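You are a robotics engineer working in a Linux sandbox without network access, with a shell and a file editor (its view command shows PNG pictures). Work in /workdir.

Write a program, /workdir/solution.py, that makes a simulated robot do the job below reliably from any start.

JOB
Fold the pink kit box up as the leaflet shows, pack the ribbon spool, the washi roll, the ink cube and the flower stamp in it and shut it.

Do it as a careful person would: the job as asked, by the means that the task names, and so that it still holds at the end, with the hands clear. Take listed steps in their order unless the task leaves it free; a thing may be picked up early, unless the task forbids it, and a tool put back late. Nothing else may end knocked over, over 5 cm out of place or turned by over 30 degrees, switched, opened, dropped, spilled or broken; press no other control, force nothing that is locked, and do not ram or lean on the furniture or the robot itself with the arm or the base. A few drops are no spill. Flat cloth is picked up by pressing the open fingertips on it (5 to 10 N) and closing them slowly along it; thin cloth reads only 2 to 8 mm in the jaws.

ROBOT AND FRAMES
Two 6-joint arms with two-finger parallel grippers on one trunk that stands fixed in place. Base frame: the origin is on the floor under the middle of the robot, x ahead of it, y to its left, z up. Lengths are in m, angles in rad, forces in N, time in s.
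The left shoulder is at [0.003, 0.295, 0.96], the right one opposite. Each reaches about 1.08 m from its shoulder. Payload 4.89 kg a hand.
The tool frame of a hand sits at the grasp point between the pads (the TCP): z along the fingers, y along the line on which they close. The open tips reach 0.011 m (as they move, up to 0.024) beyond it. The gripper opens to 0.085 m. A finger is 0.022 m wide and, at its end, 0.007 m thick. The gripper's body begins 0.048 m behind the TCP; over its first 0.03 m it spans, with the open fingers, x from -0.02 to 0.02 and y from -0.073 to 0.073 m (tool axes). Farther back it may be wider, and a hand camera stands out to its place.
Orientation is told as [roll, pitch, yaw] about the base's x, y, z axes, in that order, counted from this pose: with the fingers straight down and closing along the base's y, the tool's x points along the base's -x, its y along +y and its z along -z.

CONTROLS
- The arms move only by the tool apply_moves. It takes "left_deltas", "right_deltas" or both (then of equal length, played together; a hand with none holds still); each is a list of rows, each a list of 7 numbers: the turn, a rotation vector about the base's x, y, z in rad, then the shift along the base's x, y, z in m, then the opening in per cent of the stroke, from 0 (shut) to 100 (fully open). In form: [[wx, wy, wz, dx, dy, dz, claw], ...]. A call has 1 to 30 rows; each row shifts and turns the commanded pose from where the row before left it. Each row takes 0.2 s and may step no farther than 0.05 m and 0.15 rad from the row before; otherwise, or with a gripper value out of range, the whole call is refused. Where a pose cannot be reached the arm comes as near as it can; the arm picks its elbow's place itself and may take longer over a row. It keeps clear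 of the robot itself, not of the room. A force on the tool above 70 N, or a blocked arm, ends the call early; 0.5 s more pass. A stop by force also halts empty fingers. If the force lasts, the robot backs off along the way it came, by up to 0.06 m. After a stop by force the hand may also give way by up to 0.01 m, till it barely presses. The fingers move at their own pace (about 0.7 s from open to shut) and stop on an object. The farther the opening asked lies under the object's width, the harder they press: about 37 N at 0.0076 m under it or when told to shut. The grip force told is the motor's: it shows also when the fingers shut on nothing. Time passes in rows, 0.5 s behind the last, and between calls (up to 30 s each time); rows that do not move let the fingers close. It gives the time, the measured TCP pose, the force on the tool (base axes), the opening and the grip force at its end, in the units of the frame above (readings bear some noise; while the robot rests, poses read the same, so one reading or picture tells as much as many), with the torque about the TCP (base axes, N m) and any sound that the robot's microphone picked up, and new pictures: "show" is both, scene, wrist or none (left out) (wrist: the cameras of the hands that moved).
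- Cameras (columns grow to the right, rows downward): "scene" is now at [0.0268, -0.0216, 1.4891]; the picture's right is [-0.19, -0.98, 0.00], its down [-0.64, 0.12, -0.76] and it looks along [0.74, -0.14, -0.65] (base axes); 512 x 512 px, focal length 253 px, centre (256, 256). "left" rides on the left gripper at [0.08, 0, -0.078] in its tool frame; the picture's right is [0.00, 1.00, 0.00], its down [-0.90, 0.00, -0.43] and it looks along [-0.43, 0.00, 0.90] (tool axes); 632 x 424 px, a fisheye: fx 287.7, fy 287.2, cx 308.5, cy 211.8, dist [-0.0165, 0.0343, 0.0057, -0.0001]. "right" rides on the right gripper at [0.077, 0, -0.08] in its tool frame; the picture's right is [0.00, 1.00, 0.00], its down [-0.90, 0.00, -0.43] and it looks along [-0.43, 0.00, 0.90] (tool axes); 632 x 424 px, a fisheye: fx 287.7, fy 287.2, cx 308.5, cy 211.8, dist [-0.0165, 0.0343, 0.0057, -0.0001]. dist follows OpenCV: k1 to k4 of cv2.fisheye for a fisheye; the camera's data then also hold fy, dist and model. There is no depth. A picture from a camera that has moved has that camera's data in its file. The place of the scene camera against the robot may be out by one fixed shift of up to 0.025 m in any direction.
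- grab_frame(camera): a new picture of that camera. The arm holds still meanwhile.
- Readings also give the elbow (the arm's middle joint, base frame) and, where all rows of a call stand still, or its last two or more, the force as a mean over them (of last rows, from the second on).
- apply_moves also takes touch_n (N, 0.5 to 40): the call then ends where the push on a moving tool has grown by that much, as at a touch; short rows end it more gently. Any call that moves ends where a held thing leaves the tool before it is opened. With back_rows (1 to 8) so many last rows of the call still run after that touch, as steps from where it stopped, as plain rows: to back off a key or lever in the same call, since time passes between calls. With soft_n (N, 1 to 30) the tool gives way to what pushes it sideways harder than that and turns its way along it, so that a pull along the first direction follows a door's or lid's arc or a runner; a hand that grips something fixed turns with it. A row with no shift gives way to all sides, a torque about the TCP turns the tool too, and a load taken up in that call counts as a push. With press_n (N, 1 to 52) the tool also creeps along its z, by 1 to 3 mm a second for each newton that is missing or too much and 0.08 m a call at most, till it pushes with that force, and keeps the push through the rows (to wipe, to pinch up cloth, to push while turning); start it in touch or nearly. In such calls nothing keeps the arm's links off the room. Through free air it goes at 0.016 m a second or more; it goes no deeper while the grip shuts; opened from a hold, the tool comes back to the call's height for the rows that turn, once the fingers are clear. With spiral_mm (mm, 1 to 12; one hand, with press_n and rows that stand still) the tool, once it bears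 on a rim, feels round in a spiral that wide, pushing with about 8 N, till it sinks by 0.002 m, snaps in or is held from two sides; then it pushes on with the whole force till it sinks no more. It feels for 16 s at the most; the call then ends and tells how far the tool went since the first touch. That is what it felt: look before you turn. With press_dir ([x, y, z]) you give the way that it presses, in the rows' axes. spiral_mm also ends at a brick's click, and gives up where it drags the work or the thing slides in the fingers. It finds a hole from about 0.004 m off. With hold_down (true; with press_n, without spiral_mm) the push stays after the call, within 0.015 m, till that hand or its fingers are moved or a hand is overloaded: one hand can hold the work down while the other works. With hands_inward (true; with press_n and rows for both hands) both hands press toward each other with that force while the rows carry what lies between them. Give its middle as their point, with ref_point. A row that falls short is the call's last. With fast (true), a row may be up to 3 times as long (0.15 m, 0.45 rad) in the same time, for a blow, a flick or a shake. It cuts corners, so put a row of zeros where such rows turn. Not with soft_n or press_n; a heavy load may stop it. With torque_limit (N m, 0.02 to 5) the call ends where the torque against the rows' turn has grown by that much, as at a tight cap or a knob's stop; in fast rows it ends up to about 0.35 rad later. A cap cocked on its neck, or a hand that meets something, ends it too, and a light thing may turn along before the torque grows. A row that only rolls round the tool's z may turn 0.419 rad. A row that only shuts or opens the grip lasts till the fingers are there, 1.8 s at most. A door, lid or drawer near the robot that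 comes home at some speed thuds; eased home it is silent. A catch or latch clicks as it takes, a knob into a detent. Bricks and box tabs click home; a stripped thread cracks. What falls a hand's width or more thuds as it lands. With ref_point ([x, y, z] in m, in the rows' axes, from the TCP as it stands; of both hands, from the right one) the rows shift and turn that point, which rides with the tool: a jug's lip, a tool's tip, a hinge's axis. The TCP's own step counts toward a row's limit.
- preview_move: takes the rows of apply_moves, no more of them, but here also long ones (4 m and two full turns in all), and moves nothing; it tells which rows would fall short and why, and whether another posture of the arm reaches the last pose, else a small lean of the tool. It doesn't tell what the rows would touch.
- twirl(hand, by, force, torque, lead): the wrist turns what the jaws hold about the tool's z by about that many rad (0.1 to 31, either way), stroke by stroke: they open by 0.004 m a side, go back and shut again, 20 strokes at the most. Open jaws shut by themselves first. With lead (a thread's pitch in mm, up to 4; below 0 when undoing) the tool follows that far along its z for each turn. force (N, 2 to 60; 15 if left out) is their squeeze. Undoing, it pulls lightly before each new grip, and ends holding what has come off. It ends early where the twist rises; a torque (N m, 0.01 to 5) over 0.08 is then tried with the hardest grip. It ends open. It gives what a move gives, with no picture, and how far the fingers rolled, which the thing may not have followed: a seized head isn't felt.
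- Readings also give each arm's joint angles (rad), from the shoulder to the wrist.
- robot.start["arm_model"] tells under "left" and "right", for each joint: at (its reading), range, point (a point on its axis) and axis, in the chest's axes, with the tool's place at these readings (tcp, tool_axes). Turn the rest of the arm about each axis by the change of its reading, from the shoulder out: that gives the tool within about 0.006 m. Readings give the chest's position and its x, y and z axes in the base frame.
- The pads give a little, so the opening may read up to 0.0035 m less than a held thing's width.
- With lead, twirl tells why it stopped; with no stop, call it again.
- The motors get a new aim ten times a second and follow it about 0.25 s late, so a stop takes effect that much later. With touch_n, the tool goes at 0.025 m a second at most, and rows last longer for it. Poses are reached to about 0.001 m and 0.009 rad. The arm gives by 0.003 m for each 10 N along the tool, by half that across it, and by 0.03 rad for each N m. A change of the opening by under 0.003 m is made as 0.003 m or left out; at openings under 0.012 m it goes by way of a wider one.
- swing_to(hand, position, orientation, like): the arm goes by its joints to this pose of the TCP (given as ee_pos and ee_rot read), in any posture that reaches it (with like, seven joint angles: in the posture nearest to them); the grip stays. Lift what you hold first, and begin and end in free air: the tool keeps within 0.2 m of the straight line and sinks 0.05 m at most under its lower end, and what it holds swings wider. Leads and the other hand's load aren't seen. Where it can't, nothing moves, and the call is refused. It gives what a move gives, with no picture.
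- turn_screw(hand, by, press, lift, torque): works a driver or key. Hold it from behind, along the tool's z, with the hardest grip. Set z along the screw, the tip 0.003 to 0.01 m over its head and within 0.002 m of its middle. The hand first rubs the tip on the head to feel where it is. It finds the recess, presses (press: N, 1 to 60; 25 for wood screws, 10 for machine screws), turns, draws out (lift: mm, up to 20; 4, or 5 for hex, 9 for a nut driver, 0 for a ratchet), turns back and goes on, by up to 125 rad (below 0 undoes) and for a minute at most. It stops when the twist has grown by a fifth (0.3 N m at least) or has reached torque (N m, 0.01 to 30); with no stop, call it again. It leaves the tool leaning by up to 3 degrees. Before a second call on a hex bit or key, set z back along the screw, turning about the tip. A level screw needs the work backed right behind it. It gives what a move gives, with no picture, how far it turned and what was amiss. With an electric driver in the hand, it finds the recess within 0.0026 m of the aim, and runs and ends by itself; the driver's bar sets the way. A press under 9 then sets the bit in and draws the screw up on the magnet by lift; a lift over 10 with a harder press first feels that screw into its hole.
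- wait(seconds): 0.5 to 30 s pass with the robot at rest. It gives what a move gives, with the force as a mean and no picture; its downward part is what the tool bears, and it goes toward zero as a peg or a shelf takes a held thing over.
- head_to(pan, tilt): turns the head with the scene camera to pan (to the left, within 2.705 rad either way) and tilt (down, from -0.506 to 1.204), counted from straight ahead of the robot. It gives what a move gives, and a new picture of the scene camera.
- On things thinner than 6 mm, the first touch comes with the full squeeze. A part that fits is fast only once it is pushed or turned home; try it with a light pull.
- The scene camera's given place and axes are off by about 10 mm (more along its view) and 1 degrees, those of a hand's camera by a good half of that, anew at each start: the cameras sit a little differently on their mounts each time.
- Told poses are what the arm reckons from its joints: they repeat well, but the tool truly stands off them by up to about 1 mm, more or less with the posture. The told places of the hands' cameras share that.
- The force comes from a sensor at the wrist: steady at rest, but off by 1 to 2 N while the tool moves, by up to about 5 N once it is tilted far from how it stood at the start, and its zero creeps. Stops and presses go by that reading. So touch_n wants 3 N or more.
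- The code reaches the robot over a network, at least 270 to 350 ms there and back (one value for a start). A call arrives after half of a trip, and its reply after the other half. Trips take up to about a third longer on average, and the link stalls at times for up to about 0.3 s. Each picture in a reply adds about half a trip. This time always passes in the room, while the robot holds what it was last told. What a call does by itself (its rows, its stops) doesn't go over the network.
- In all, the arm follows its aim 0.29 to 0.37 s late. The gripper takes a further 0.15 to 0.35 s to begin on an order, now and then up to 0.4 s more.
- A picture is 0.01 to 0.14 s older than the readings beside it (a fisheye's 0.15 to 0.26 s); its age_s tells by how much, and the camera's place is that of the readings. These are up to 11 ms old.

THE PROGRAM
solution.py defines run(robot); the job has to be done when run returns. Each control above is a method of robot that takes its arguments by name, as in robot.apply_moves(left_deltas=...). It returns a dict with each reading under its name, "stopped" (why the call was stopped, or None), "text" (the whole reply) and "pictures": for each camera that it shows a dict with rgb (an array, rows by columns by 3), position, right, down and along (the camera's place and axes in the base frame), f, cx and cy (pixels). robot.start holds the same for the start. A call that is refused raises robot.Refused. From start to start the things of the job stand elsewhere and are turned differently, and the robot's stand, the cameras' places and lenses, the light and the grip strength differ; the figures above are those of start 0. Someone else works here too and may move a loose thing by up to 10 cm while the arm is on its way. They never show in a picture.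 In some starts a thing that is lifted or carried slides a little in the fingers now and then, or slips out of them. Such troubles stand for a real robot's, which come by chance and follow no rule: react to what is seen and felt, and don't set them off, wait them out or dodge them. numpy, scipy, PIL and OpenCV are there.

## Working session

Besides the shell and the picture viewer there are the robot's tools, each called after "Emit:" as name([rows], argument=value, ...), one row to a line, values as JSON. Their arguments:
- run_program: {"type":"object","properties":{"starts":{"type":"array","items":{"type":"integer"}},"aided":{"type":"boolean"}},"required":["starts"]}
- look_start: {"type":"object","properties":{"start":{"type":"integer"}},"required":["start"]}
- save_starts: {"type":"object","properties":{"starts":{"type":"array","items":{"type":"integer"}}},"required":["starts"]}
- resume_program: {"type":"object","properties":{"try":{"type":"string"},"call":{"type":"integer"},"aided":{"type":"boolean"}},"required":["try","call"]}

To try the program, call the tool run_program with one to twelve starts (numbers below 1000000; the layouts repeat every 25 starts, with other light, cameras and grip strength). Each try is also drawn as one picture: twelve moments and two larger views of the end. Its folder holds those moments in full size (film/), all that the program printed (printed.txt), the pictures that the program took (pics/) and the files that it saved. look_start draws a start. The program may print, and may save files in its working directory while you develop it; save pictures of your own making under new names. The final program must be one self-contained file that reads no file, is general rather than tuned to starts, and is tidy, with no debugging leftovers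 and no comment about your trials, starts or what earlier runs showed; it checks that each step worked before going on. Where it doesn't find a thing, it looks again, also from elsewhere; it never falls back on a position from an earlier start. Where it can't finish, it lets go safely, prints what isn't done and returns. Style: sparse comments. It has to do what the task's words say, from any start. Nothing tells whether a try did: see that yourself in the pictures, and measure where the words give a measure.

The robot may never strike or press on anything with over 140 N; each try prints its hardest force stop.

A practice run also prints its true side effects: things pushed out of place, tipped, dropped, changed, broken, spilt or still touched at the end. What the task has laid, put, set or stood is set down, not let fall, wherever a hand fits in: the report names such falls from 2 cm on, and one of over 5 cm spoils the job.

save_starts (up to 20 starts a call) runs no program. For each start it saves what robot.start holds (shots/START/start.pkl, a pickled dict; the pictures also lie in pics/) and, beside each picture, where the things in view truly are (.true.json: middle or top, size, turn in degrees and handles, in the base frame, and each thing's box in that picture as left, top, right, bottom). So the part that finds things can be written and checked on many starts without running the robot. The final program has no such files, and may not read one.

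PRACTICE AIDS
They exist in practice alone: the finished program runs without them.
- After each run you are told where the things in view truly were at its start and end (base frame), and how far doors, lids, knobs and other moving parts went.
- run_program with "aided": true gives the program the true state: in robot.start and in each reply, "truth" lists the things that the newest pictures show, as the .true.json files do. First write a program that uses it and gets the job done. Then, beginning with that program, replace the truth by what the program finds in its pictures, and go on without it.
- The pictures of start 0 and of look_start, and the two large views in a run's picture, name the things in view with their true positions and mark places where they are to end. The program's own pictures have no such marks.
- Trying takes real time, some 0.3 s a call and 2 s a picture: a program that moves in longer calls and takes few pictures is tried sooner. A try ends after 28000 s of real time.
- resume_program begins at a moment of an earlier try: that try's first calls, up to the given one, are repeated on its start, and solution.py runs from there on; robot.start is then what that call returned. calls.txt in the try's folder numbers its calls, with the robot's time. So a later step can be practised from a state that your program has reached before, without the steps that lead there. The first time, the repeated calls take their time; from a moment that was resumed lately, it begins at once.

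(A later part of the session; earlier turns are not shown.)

View /workdir/all_scene.png

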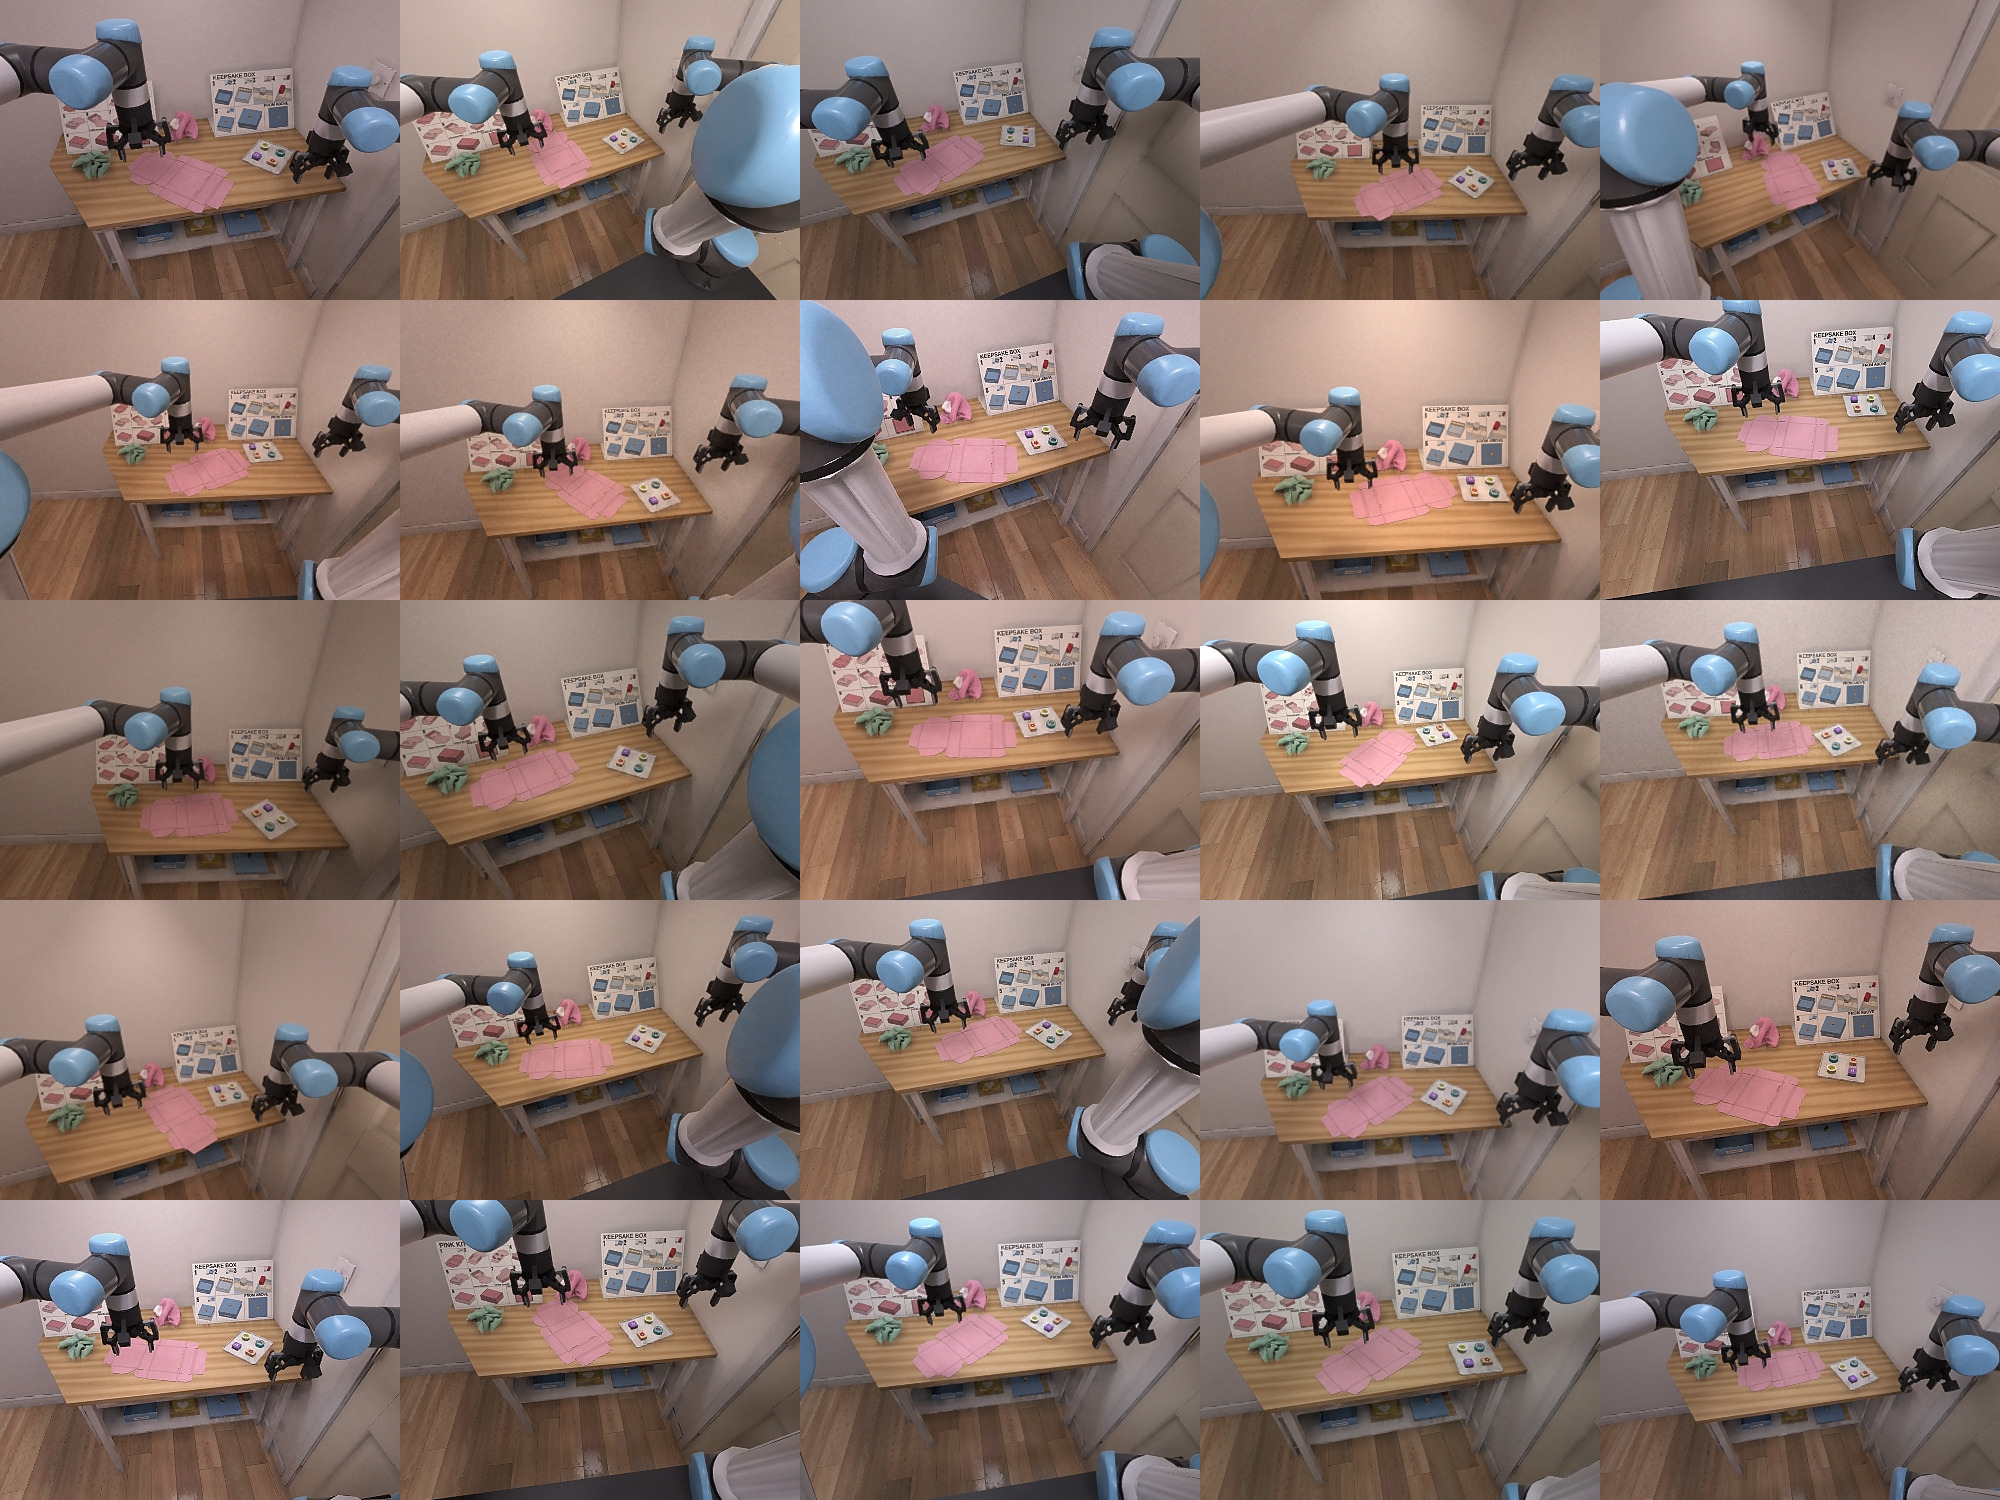

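```bash
cd /workdir; python3 -c "
from PIL import Image
im=Image.open('shots/10/pics/000_scene.png').crop((130,180,430,380)).resize((1500,1000),Image.LANCZOS); im.save('v.png')
"
python3 - <<'E'
import json
T={}
for s in (10,):
    for c in ('scene','left','right'):
        for t in json.load(open(f'/workdir/shots/{s}/pics/000_{c}.true.json'))['things']: T[t['name']]=t
for t in T.values(): print(t)
E
cat > geom.py <<'E'
import json,numpy as np,collections
A=collections.defaultdict(list)
for s in range(25):
    T={}
    for c in ('scene','left','right'):
        for t in json.load(open(f'/workdir/shots/{s}/pics/000_{c}.true.json'))['things']: T[t['name']]=t
    b=T['pink kit box']; y=np.radians(b['yaw']); R=np.array([[np.cos(y),np.sin(y),0],[-np.sin(y),np.cos(y),0],[0,0,1]]); c=np.array(b['centre']); c[2]=0.74
    for n,t in T.items():
        if n.startswith('pink kit box '):
            if 'centre' in t: A[n,'centre'].append(R@(t['centre']-c))
            if 'top' in t: A[n,'top'].append(R@(t['top']-c))
            if 'pivot' in t: A[n,'pivot'].append(R@(t['pivot']-c)); A[n,'axis'].append(R@t['axis']/1000); A[n,'so'].append(np.array(t['shut_open']+[t['now']])/1000)
            if 'handles' in t: A[n,'handle'].append(R@(t['handles'][0]-c))
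for k in sorted(A): print(k,len(A[k]),np.round(np.mean(A[k],0)*1000,1),np.round(np.std(A[k],0)*1000,1))
E
python3 geom.py
```

```text
{'name': 'pink kit box', 'centre': [0.774, -0.039, 0.741], 'size': [0.163, 0.133, 0.003], 'yaw': 6.0, 'tilt': 0, 'foot_top_z': [0.74, 0.743], 'box': [496, 198, 568, 283]}
{'name': 'ribbon spool', 'centre': [0.708, -0.409, 0.754], 'size': [0.042, 0.042, 0.02], 'yaw': 121.0, 'tilt': 0, 'foot_top_z': [0.744, 0.764], 'box': [329, 198, 362, 232]}
{'name': 'pink kit box inside', 'top': [0.774, -0.038, 0.743], 'size': [0.136, 0.096], 'yaw': 6.0}
{'name': 'washi roll', 'centre': [0.672, -0.342, 0.752], 'size': [0.042, 0.042, 0.016], 'yaw': 121.0, 'tilt': 0, 'foot_top_z': [0.744, 0.76], 'box': [379, 172, 413, 207]}
{'name': 'ink cube', 'centre': [0.784, -0.368, 0.754], 'size': [0.034, 0.034, 0.02], 'yaw': 116.0, 'tilt': 0, 'foot_top_z': [0.744, 0.764], 'box': [354, 244, 385, 277]}
{'name': 'flower stamp', 'centre': [0.749, -0.303, 0.754], 'size': [0.042, 0.03, 0.02], 'yaw': 116.0, 'tilt': 0, 'foot_top_z': [0.744, 0.764], 'box': [397, 225, 431, 256]}
{'name': 'goods tray', 'centre': [0.728, -0.355, 0.746], 'size': [0.17, 0.19, 0.012], 'yaw': 118.0, 'tilt': 0, 'foot_top_z': [0.74, 0.752], 'box': [297, 138, 446, 293]}
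{'name': 'pink kit box left back ear', 'centre': [0.66, 0.04, 0.741], 'handles': [[0.668, 0.061, 0.741]], 'moves': 'turns', 'axis': [1.0, 0.1, 0.0], 'pivot': [0.662, 0.013, 0.741], 'now': 0.0, 'shut_open': [90.0, 0.0], 'box': [567, 175, 590, 200]}
{'name': 'pink kit box left side', 'centre': [0.669, -0.05, 0.741], 'moves': 'turns', 'axis': [-0.1, 1.0, 0.0], 'pivot': [0.693, -0.047, 0.741], 'now': -0.0, 'shut_open': [90.0, 0.0], 'box': [517, 171, 574, 207]}
{'name': 'pink kit box left lid wing', 'centre': [0.662, 0.129, 0.741], 'handles': [[0.647, 0.139, 0.741]], 'moves': 'turns', 'axis': [-0.1, 1.0, 0.0], 'pivot': [0.68, 0.128, 0.741], 'now': 0.0, 'shut_open': [90.0, 0.0], 'box': [583, 175, 617, 202]}
{'name': 'pink kit box back wall', 'centre': [0.765, 0.051, 0.741], 'moves': 'turns', 'axis': [1.0, 0.1, 0.0], 'pivot': [0.767, 0.027, 0.741], 'now': -0.0, 'shut_open': [90.0, 0.0], 'box': [545, 197, 584, 272]}
{'name': 'pink kit box left front ear', 'centre': [0.678, -0.142, 0.741], 'handles': [[0.69, -0.164, 0.741]], 'moves': 'turns', 'axis': [-1.0, -0.1, 0.0], 'pivot': [0.674, -0.113, 0.741], 'now': -0.0, 'shut_open': [90.0, 0.0], 'box': [490, 178, 524, 208]}
{'name': 'pink kit box lid', 'centre': [0.757, 0.136, 0.741], 'moves': 'turns', 'axis': [1.0, 0.1, 0.0], 'pivot': [0.763, 0.075, 0.741], 'now': -0.0, 'shut_open': [90.0, 0.0], 'box': [561, 193, 617, 266]}
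{'name': 'pink kit box inner wall', 'centre': [0.788, -0.184, 0.741], 'handles': [[0.79, -0.199, 0.741]], 'moves': 'turns', 'axis': [-1.0, -0.1, 0.0], 'pivot': [0.786, -0.16, 0.741], 'now': 0.0, 'shut_open': [90.0, 0.0], 'box': [450, 211, 491, 291]}
{'name': 'pink kit box lid flap', 'centre': [0.749, 0.216, 0.741], 'handles': [[0.747, 0.229, 0.741]], 'moves': 'turns', 'axis': [1.0, 0.1, 0.0], 'pivot': [0.751, 0.197, 0.741], 'now': 0.0, 'shut_open': [90.0, 0.0], 'box': [595, 198, 624, 256]}
{'name': 'pink kit box front wall', 'centre': [0.783, -0.13, 0.741], 'moves': 'turns', 'axis': [-1.0, -0.1, 0.0], 'pivot': [0.78, -0.106, 0.741], 'now': -0.0, 'shut_open': [90.0, 0.0], 'box': [475, 205, 517, 288]}
('pink kit box back wall', 'axis') 24 [1. 0. 0.] [0. 0. 0.]
('pink kit box back wall', 'centre') 24 [ 0.  90.9  1.1] [0.6 0.4 0.3]
('pink kit box back wall', 'pivot') 24 [-0.1 66.6  1.1] [0.4 0.4 0.3]
('pink kit box back wall', 'so') 24 [90.  0.  0.] [0. 0. 0.]
('pink kit box front wall', 'axis') 15 [-1. -0.  0.] [0. 0. 0.]
('pink kit box front wall', 'centre') 15 [  0.1 -90.9   1.1] [0.7 0.3 0.3]
('pink kit box front wall', 'pivot') 15 [ -0.  -66.6   1.1] [0.7 0.4 0.3]
('pink kit box front wall', 'so') 15 [90.  0.  0.] [0. 0. 0.]
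('pink kit box inner wall', 'axis') 12 [-1. -0.  0.] [0. 0. 0.]
('pink kit box inner wall', 'centre') 12 [   0.  -145.3    1.2] [0.9 0.2 0.4]
('pink kit box inner wall', 'handle') 12 [   0.2 -160.9    1. ] [1.  0.4 0. ]
('pink kit box inner wall', 'pivot') 12 [   0.2 -121.6    1.2] [0.7 0.3 0.4]
('pink kit box inner wall', 'so') 12 [90.  0.  0.] [0. 0. 0.]
('pink kit box inside', 'top') 25 [-0.   1.7  3. ] [0.3 0.5 0. ]
('pink kit box left back ear', 'axis') 22 [1. 0. 0.] [0. 0. 0.]
('pink kit box left back ear', 'centre') 22 [-105.5   90.1    1. ] [0.5 0.6 0.2]
('pink kit box left back ear', 'handle') 22 [-95.8 110.7   1. ] [0.6 0.7 0. ]
('pink kit box left back ear', 'pivot') 22 [-106.2   63.2    1. ] [0.5 0.7 0.2]
('pink kit box left back ear', 'so') 22 [90.  0.  0.] [0. 0. 0.]
('pink kit box left front ear', 'axis') 22 [-1. -0.  0.] [0. 0. 0.]
('pink kit box left front ear', 'centre') 22 [-105.3  -92.4    1.1] [0.6 0.7 0.3]
('pink kit box left front ear', 'handle') 22 [ -95.6 -115.3    1.1] [0.9 0.7 0.3]
('pink kit box left front ear', 'pivot') 22 [-106.2  -63.4    1.1] [0.6 0.6 0.3]
('pink kit box left front ear', 'so') 22 [90.  0.  0.] [0. 0. 0.]
('pink kit box left lid wing', 'axis') 21 [-0.  1.  0.] [0. 0. 0.]
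('pink kit box left lid wing', 'centre') 21 [-95. 179.   1.] [1.1 0.7 0.2]
('pink kit box left lid wing', 'handle') 21 [-109.1  190.3    1. ] [1.2 0.6 0.2]
('pink kit box left lid wing', 'pivot') 21 [-77.2 176.4   1. ] [1.  0.5 0.2]
('pink kit box left lid wing', 'so') 21 [90.  0.  0.] [0. 0. 0.]
('pink kit box left side', 'axis') 23 [-0.  1.  0.] [0. 0. 0.]
('pink kit box left side', 'centre') 23 [-1.057e+02 -1.000e-01  1.100e+00] [0.3 0.8 0.3]
('pink kit box left side', 'pivot') 23 [-81.6   0.    1.1] [0.4 0.4 0.3]
('pink kit box left side', 'so') 23 [90.  0.  0.] [0. 0. 0.]
('pink kit box lid', 'axis') 20 [1. 0. 0.] [0. 0. 0.]
('pink kit box lid', 'centre') 20 [ -0.  176.3   1.1] [1.  0.3 0.2]
('pink kit box lid', 'pivot') 20 [1.000e-01 1.147e+02 1.100e+00] [0.7 0.4 0.2]
('pink kit box lid', 'so') 20 [90.  0.  0.] [0.  0.  0.1]
('pink kit box lid flap', 'axis') 16 [1. 0. 0.] [0. 0. 0.]
('pink kit box lid flap', 'centre') 16 [-1.000e-01  2.572e+02  1.000e+00] [1.5 0.6 0. ]
('pink kit box lid flap', 'handle') 16 [-2.000e-01  2.697e+02  1.000e+00] [1.5 0.4 0. ]
('pink kit box lid flap', 'pivot') 16 [-1.000e-01  2.376e+02  1.000e+00] [1.5 0.3 0. ]
('pink kit box lid flap', 'so') 16 [90.  0.  0.] [0. 0. 0.]
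('pink kit box right back ear', 'axis') 11 [1. 0. 0.] [0. 0. 0.]
('pink kit box right back ear', 'centre') 11 [105.4  90.5   1. ] [0.6 0.9 0. ]
('pink kit box right back ear', 'handle') 11 [101.3 111.1   1. ] [0.6 0.8 0. ]
('pink kit box right back ear', 'pivot') 11 [106.2  63.5   1. ] [0.4 0.8 0. ]
('pink kit box right back ear', 'so') 11 [90.  0.  0.] [0. 0. 0.]
('pink kit box right front ear', 'axis') 6 [-1. -0.  0.] [0. 0. 0.]
('pink kit box right front ear', 'centre') 6 [105.7 -92.6   1.2] [0.8 0.6 0.4]
('pink kit box right front ear', 'handle') 6 [ 101.4 -115.5    1.2] [0.9 0.8 0.4]
('pink kit box right front ear', 'pivot') 6 [106.6 -63.5   1.2] [0.6 0.6 0.4]
('pink kit box right front ear', 'so') 6 [90.  0.  0.] [0. 0. 0.]
('pink kit box right lid wing', 'axis') 12 [ 0. -1.  0.] [0. 0. 0.]
('pink kit box right lid wing', 'centre') 12 [ 94.7 179.3   1. ] [1.  0.6 0. ]
('pink kit box right lid wing', 'handle') 12 [108.9 190.3   1. ] [1.2 0.9 0. ]
('pink kit box right lid wing', 'pivot') 12 [ 76.9 176.9   1. ] [1.1 0.7 0. ]
('pink kit box right lid wing', 'so') 12 [90.  0.  0.] [0. 0. 0.]
('pink kit box right side', 'axis') 9 [ 0. -1.  0.] [0. 0. 0.]
('pink kit box right side', 'centre') 9 [1.058e+02 1.000e-01 1.200e+00] [0.3 0.7 0.4]
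('pink kit box right side', 'pivot') 9 [81.8  0.2  1.2] [0.3 0.7 0.4]
('pink kit box right side', 'so') 9 [90.  0.  0.] [0. 0. 0.]
('pink kit box wall top', 'axis') 12 [-1. -0.  0.] [0. 0. 0.]
('pink kit box wall top', 'centre') 12 [   0.2 -118.1    1.2] [0.8 0.5 0.4]
('pink kit box wall top', 'pivot') 12 [   0.3 -114.9    1.2] [0.7 0.3 0.4]
('pink kit box wall top', 'so') 12 [90.  0.  0.] [0. 0. 0.]
```

View /workdir/v.png

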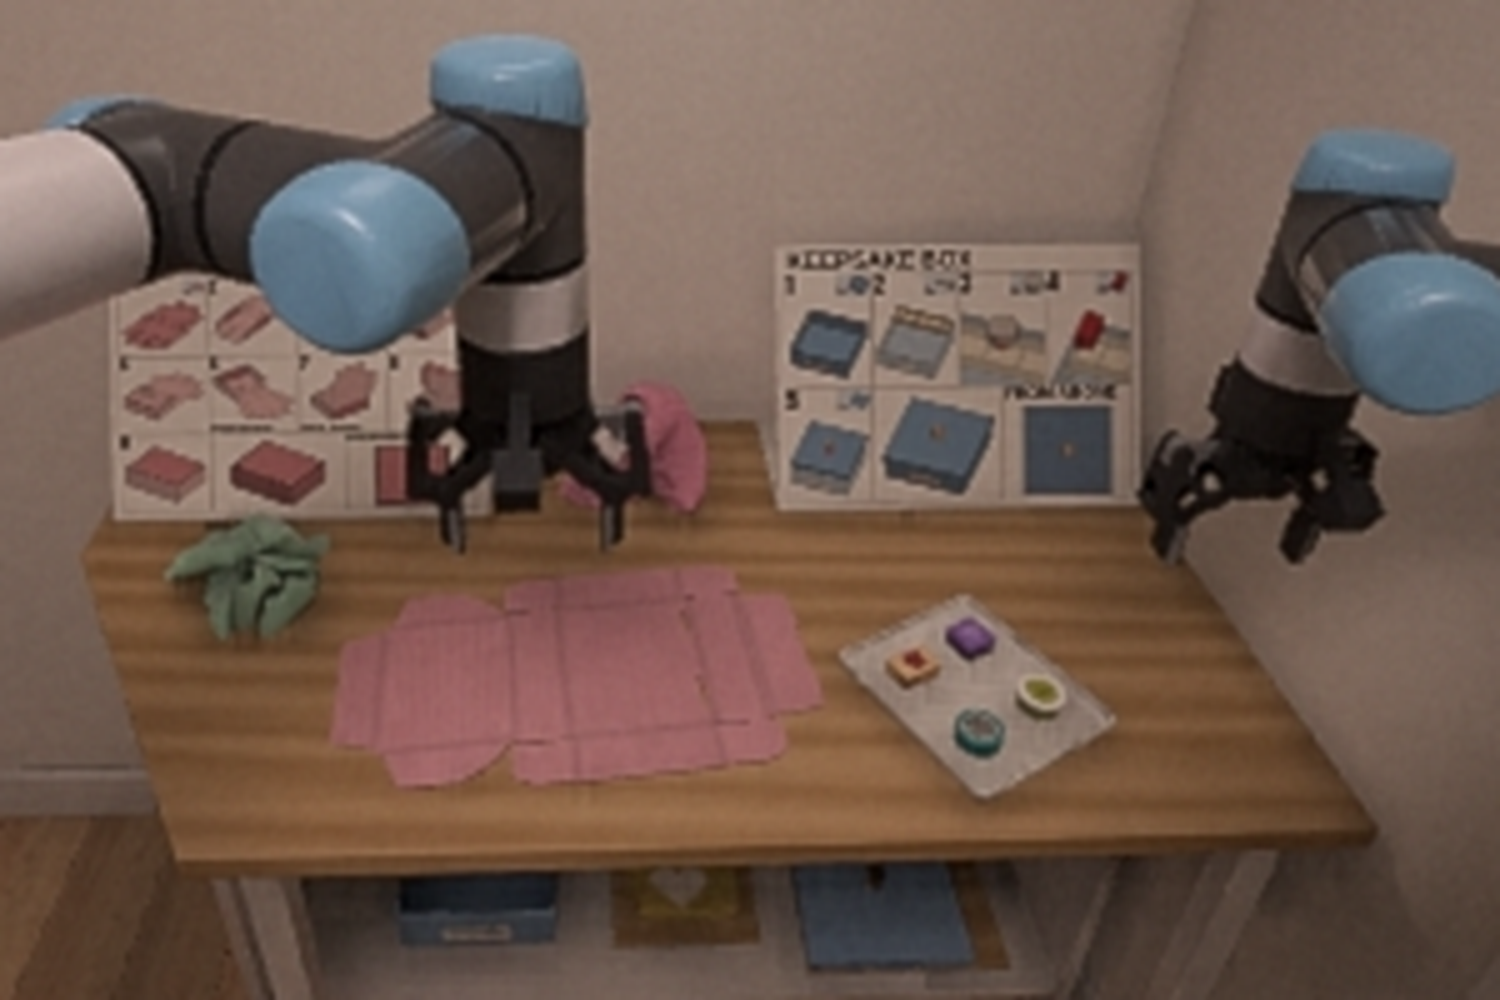

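```bash
cd /workdir; cat > cam.py <<'E'
import numpy as np, cv2, json, pickle
def rays(p,uv):
    uv=np.atleast_2d(np.asarray(uv,float))
    if p.get('model')=='fisheye':
        K=np.array([[p['f'],0,p['cx']],[0,p['fy'],p['cy']],[0,0,1]])
        n=cv2.fisheye.undistortPoints(uv[None],K,np.array(p['dist'],float))[0]
    else: n=(uv-[p['cx'],p['cy']])/p['f']
    return n[:,:1]*np.array(p['right'])+n[:,1:]*np.array(p['down'])+np.array(p['along'])
def onplane(p,uv,z):
    r=rays(p,uv); o=np.array(p['position']); return o+r*((z-o[2])/r[:,2:])
def project(p,P):
    d=np.asarray(P,float)-np.array(p['position'])
    x,y,z=d@np.array(p['right']),d@np.array(p['down']),d@np.array(p['along'])
    if p.get('model')=='fisheye':
        r=np.hypot(x,y)+1e-12; t=np.arctan2(r,z); k=p['dist']
        td=t*(1+k[0]*t**2+k[1]*t**4+k[2]*t**6+k[3]*t**8)
        return np.stack([p['cx']+p['f']*td*x/r,p['cy']+p['fy']*td*y/r],-1)
    return np.stack([p['cx']+p['f']*x/z,p['cy']+p['f']*y/z],-1)
def load(path):
    p=json.load(open(path[:-4]+'.json')); p['rgb']=cv2.imread(path)[:,:,::-1].copy(); return p
E
python3 - <<'E'
from cam import *
p=load('shots/10/pics/000_scene.png')
f=lambda u,v:(130+u/5,180+v/5)
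for n,(u,v) in dict(leafL=(115,520),leafR=(490,515),tabFL=(178,862),tabFR=(1377,828),tabBL=(85,555),green=(250,600),pink=(680,505),kL=(780,510),kR=(1140,505),tabback=(750,422)).items(): print(n,onplane(p,f(u,v),0.74).round(3))
E
```

```text
leafL [[1.017 0.531 0.74 ]]
leafR [[1.007 0.109 0.74 ]]
tabFL [[0.58  0.327 0.74 ]]
tabFR [[ 0.566 -0.639  0.74 ]]
tabBL [[0.958 0.542 0.74 ]]
green [[0.879 0.346 0.74 ]]
pink [[ 1.015 -0.108  0.74 ]]
kL [[ 1.001 -0.222  0.74 ]]
kR [[ 0.991 -0.637  0.74 ]]
tabback [[ 1.182 -0.213  0.74 ]]
```

```bash
cd /workdir; cat > solution.py <<'E'
import numpy as np
from scipy.spatial.transform import Rotation as Rot
R0=np.diag([-1.,1.,-1.])
def rot_of(rpy): return Rot.from_euler('xyz',rpy).as_matrix()@R0
def run(robot):
    st=dict(robot.start)
    def go(hand,pos,rpy,claw=100,show='none'):
        p=np.array(st[hand+'_ee_pos']);R=rot_of(st[hand+'_ee_rot'])
        w=Rot.from_matrix(rot_of(rpy)@R.T).as_rotvec(); d=np.array(pos)-p
        n=int(max(np.linalg.norm(w)/0.12,np.linalg.norm(d)/0.04))+1
        r=robot.apply_moves(**{hand+'_deltas':[list(w/n)+list(d/n)+[claw]]*n},show=show)
        st.update(r); print(hand,pos,r[hand+'_ee_pos'],r[hand+'_ee_rot'],r['stopped'])
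        return r
    go('left',[0.75,0.32,0.98],[0,-0.6,0])
    go('left',[0.85,0.32,0.83],[0,-0.9,0],show='wrist')
    go('left',[0.92,0.38,0.86],[0,-0.9,0],show='wrist')
    go('left',[0.92,0.24,0.86],[0,-0.9,0],show='wrist')
    go('left',[0.93,0.24,0.80],[0,-0.9,0],show='wrist')
    go('left',[0.93,0.38,0.80],[0,-0.9,0],show='wrist')
    go('left',[0.75,0.32,0.98],[0,0,0])
    r=go('left',[0.77,0.0,0.92],[0,0.3,0],show='both')
    print(r['text'])
    go('left',[0.77,-0.13,0.82],[0,0.3,0],show='wrist')
    go('left',[0.77,0.13,0.82],[0,0.3,0],show='wrist')
    go('left',[0.77,0.13,0.92],[0,0.0,0],0,show='both')
E
```

```text
(no output)
```

Emit:
run_program(starts=[10], aided=true)

```text
start 10: the program ran to its end; ended at 24 s after 11 calls; force stops 0; side effects: none; picture: runs/003_start10/film.png
truly, at the start (base frame, m): pink kit box middle [0.774, -0.039, 0.741], turned 6.0 degrees; ribbon spool middle [0.708, -0.409, 0.754], turned 121.0 degrees; pink kit box inside top [0.774, -0.038, 0.743], turned 6.0 degrees; washi roll middle [0.672, -0.342, 0.752], turned 121.0 degrees; ink cube middle [0.784, -0.368, 0.754], turned 116.0 degrees; flower stamp middle [0.749, -0.303, 0.754], turned 116.0 degrees; goods tray middle [0.728, -0.355, 0.746], turned 118.0 degrees; pink kit box left back ear middle [0.66, 0.04, 0.741], turned to 0.0 degrees (shut 90.0, open 0.0); pink kit box left side middle [0.669, -0.05, 0.741], turned to -0.0 degrees (shut 90.0, open 0.0); pink kit box left lid wing middle [0.662, 0.129, 0.741], turned to 0.0 degrees (shut 90.0, open 0.0); pink kit box back wall middle [0.765, 0.051, 0.741], turned to -0.0 degrees (shut 90.0, open 0.0); pink kit box left front ear middle [0.678, -0.142, 0.741], turned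 to -0.0 degrees (shut 90.0, open 0.0); pink kit box lid middle [0.757, 0.136, 0.741], turned to -0.0 degrees (shut 90.0, open 0.0); pink kit box inner wall middle [0.788, -0.184, 0.741], turned to 0.0 degrees (shut 90.0, open 0.0); pink kit box lid flap middle [0.749, 0.216, 0.741], turned to 0.0 degrees (shut 90.0, open 0.0); pink kit box front wall middle [0.783, -0.13, 0.741], turned to -0.0 degrees (shut 90.0, open 0.0)
truly, at the end (base frame, m): pink kit box middle [0.774, -0.039, 0.741], turned 6.0 degrees; ribbon spool middle [0.708, -0.409, 0.754], turned 121.0 degrees; pink kit box inside top [0.774, -0.038, 0.743], turned 6.0 degrees; washi roll middle [0.672, -0.342, 0.752], turned 121.0 degrees; ink cube middle [0.784, -0.368, 0.754], turned 116.0 degrees; flower stamp middle [0.749, -0.303, 0.754], turned 116.0 degrees; pink kit box lid middle [0.757, 0.136, 0.741], turned to -0.0 degrees (shut 90.0, open 0.0); pink kit box back wall middle [0.765, 0.051, 0.741], turned to -0.0 degrees (shut 90.0, open 0.0); pink kit box right lid wing middle [0.851, 0.148, 0.741], turned to 0.0 degrees (shut 90.0, open 0.0); pink kit box lid flap middle [0.749, 0.216, 0.741], turned to 0.0 degrees (shut 90.0, open 0.0); pink kit box left lid wing middle [0.662, 0.129, 0.741], turned to 0.0 degrees (shut 90.0, open 0.0); pink kit box right back ear middle [0.87, 0.061, 0.741], turned to 0.0 degrees (shut 90.0, open 0.0); pink kit box left back ear middle [0.66, 0.04, 0.741], turned to 0.0 degrees (shut 90.0, open 0.0); pink kit box right side middle [0.879, -0.029, 0.741], turned to -0.0 degrees (shut 90.0, open 0.0); pink kit box left side middle [0.669, -0.05, 0.741], turned to -0.0 degrees (shut 90.0, open 0.0); goods tray middle [0.728, -0.355, 0.746], turned 118.0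 degrees
truly, parts that move: pink kit box left back ear turns from 90 (shut) to 0 (open) degrees: 0 at the start, 0 to 0 on the way, 0 at the end; pink kit box left side turns from 90 (shut) to 0 (open) degrees: -0 at the start, -0 to -0 on the way, -0 at the end; pink kit box left lid wing turns from 90 (shut) to 0 (open) degrees: 0 at the start, 0 to 0 on the way, 0 at the end; pink kit box back wall turns from 90 (shut) to 0 (open) degrees: -0 at the start, -0 to -0 on the way, -0 at the end; pink kit box left front ear turns from 90 (shut) to 0 (open) degrees: -0 at the start, -0 to -0 on the way, -0 at the end; pink kit box lid turns from 90 (shut) to 0 (open) degrees: -0 at the start, -0 to -0 on the way, -0 at the end; pink kit box inner wall turns from 90 (shut) to 0 (open) degrees: 0 at the start, 0 to 0 on the way, 0 at the end; pink kit box lid flap turns from 90 (shut) to 0 (open) degrees: 0 at the start, 0 to 0 on the way, 0 at the end
left [0.75, 0.32, 0.98] [0.7503, 0.32, 0.9804] [-0.004, -0.593, 0.0] None
left [0.85, 0.32, 0.83] [0.8495, 0.3194, 0.8302] [0.002, -0.902, 0.005] None
left [0.92, 0.38, 0.86] [0.9205, 0.3805, 0.8589] [0.0, -0.901, -0.004] None
left [0.92, 0.24, 0.86] [0.9203, 0.239, 0.8602] [0.001, -0.902, -0.002] None
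left [0.93, 0.24, 0.8] [0.93, 0.2405, 0.8002] [0.001, -0.904, -0.003] None
left [0.93, 0.38, 0.8] [0.9298, 0.3807, 0.7999] [0.002, -0.895, 0.005] None
left [0.75, 0.32, 0.98] [0.7495, 0.3198, 0.9797] [-0.003, -0.007, 0.002] None
left [0.77, 0.0, 0.92] [0.7707, -0.0004, 0.9202] [0.0, 0.304, -0.002] None
time: 17.4
left_ee_pos: [0.7707, -0.0004, 0.9202]
left_ee_rot: [0.0, 0.304, -0.002]
left_wrist_force: [-0.7, 0.5, 0.1]
left_torque: [-0.08, -0.09, 0.02]
left_gripper_width: 0.0851
left_finger_force: 0.0
left_joint angles: [0.342, 1.201, 0.0, 0.201, 1.115, 1.471, 0.325]
left_elbow: [0.4309, 0.281, 1.1142]
right_ee_pos: [0.6139, -0.4611, 1.0115]
right_ee_rot: [0.002, -0.002, 0.0]
right_wrist_force: [0.3, 0.2, 0.0]
right_torque: [-0.03, 0.05, 0.0]
right_gripper_width: 0.0851
right_finger_force: 0.0
right_joint angles: [-0.318, 0.159, 0.0, 1.738, 1.899, 1.569, -0.318]
right_elbow: [0.126, -0.434, 1.3801]
left joints allow a turn about the tool's z of: [3.316, -2.618]
chest position: [0.0001, -0.0, 0.9601]
chest axes: [[1.0, 0.0, -0.0001], [0.0, 1.0, 0.0], [0.0001, 0.0, 1.0]]
head pan, tilt: [-0.045, 0.55]
left [0.77, -0.13, 0.82] [0.7693, -0.0251, 0.8997] [-0.003, 0.3, -0.004] None
left [0.77, 0.13, 0.82] [0.7692, 0.13, 0.8206] [-0.005, 0.302, -0.004] None
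left [0.77, 0.13, 0.92] [0.7709, 0.13, 0.9203] [0.005, 0.002, 0.005] None
```

```bash
cd /workdir; ls runs/003_start10 runs/003_start10/*/; cat runs/003_start10/calls.txt | cut -c1-200
```

```text
runs/003_start10:
calls.txt
film
film.png
pics
printed.txt
solution.py

runs/003_start10/film/:
00_0s.png
01_0s.png
02_6s.png
03_6s.png
04_12s.png
05_12s.png
06_17s.png
07_17s.png
08_24s.png
09_24s.png
10_24s.png
11_24s.png

runs/003_start10/pics/:
000_left.json
000_left.png
000_right.json
000_right.png
000_scene.json
000_scene.png
002_left.json
002_left.png
003_left.json
003_left.png
005_left.json
005_left.png
006_left.json
006_left.png
007_left.json
007_left.png
010_left.json
010_left.png
010_scene.json
010_scene.png
011_left.json
011_left.png
012_left.json
012_left.png
013_left.json
013_left.png
013_scene.json
013_scene.png
1 2.6 s apply_moves
2 4.6 s apply_moves
3 6.2 s apply_moves
4 8.1 s apply_moves
5 9.6 s apply_moves
6 11.7 s apply_moves
7 14.4 s apply_moves
8 17.4 s apply_moves
9 19.1 s apply_moves
10 21.2 s apply_moves
11 23.6 s apply_moves
```

View /workdir/runs/003_start10/film.png

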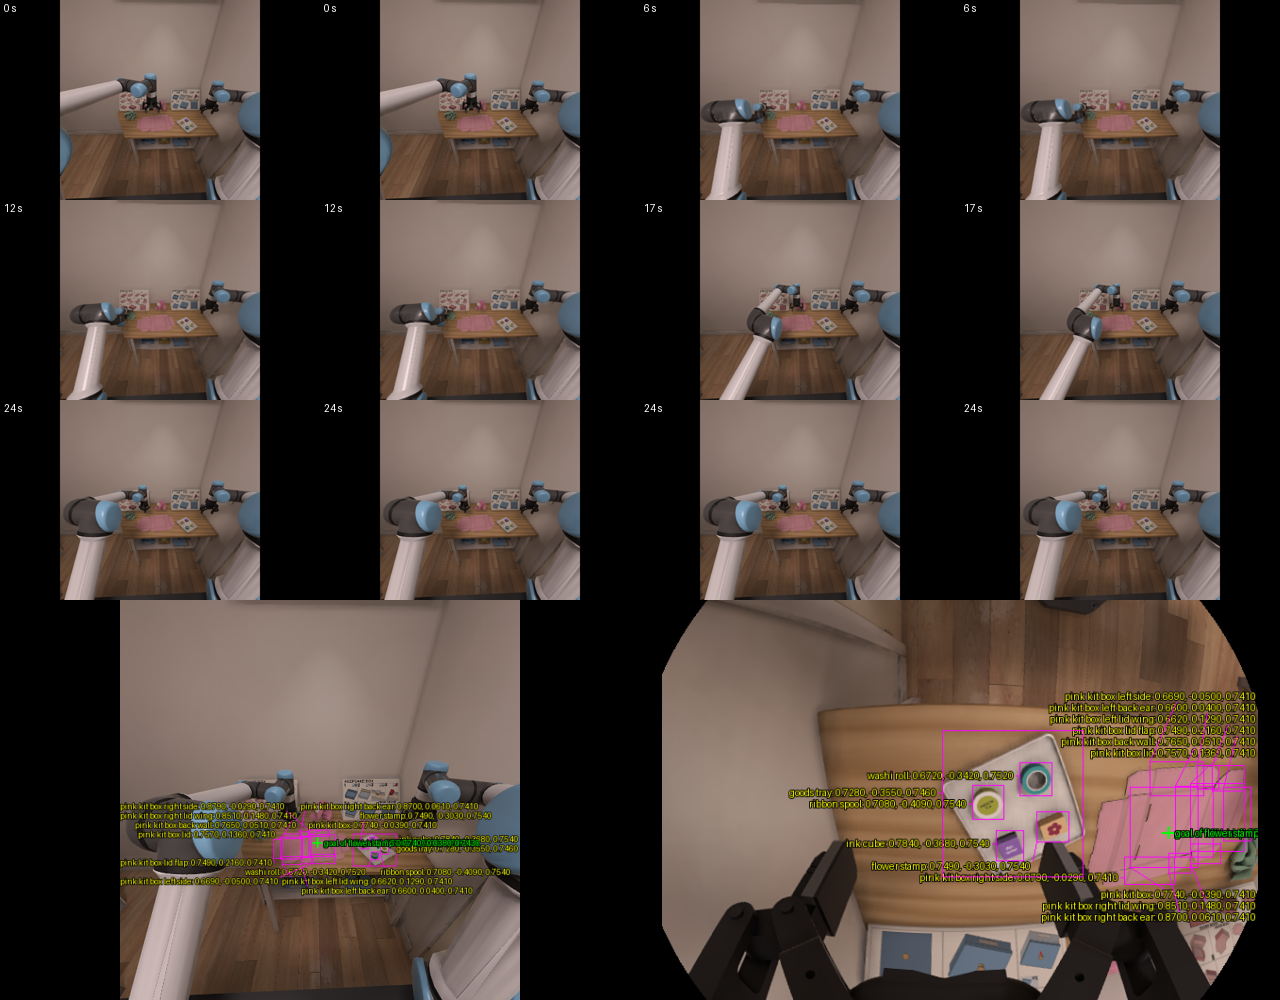

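```bash
cd /workdir; python3 -c "
from PIL import Image
d='runs/003_start10/pics/'
W=Image.new('RGB',(2*948,2*636))
for i,n in enumerate(['003','005','006','007']):
    W.paste(Image.open(d+n+'_left.png').rotate(180).resize((948,636),Image.LANCZOS),((i%2)*948,(i//2)*636))
W.save('v.png')
W=Image.new('RGB',(2*948,2*636))
for i,n in enumerate(['010','011','012','013']):
    W.paste(Image.open(d+n+'_left.png').rotate(180).resize((948,636),Image.LANCZOS),((i%2)*948,(i//2)*636))
W.save('v2.png')
"
```

```text
(no output)
```

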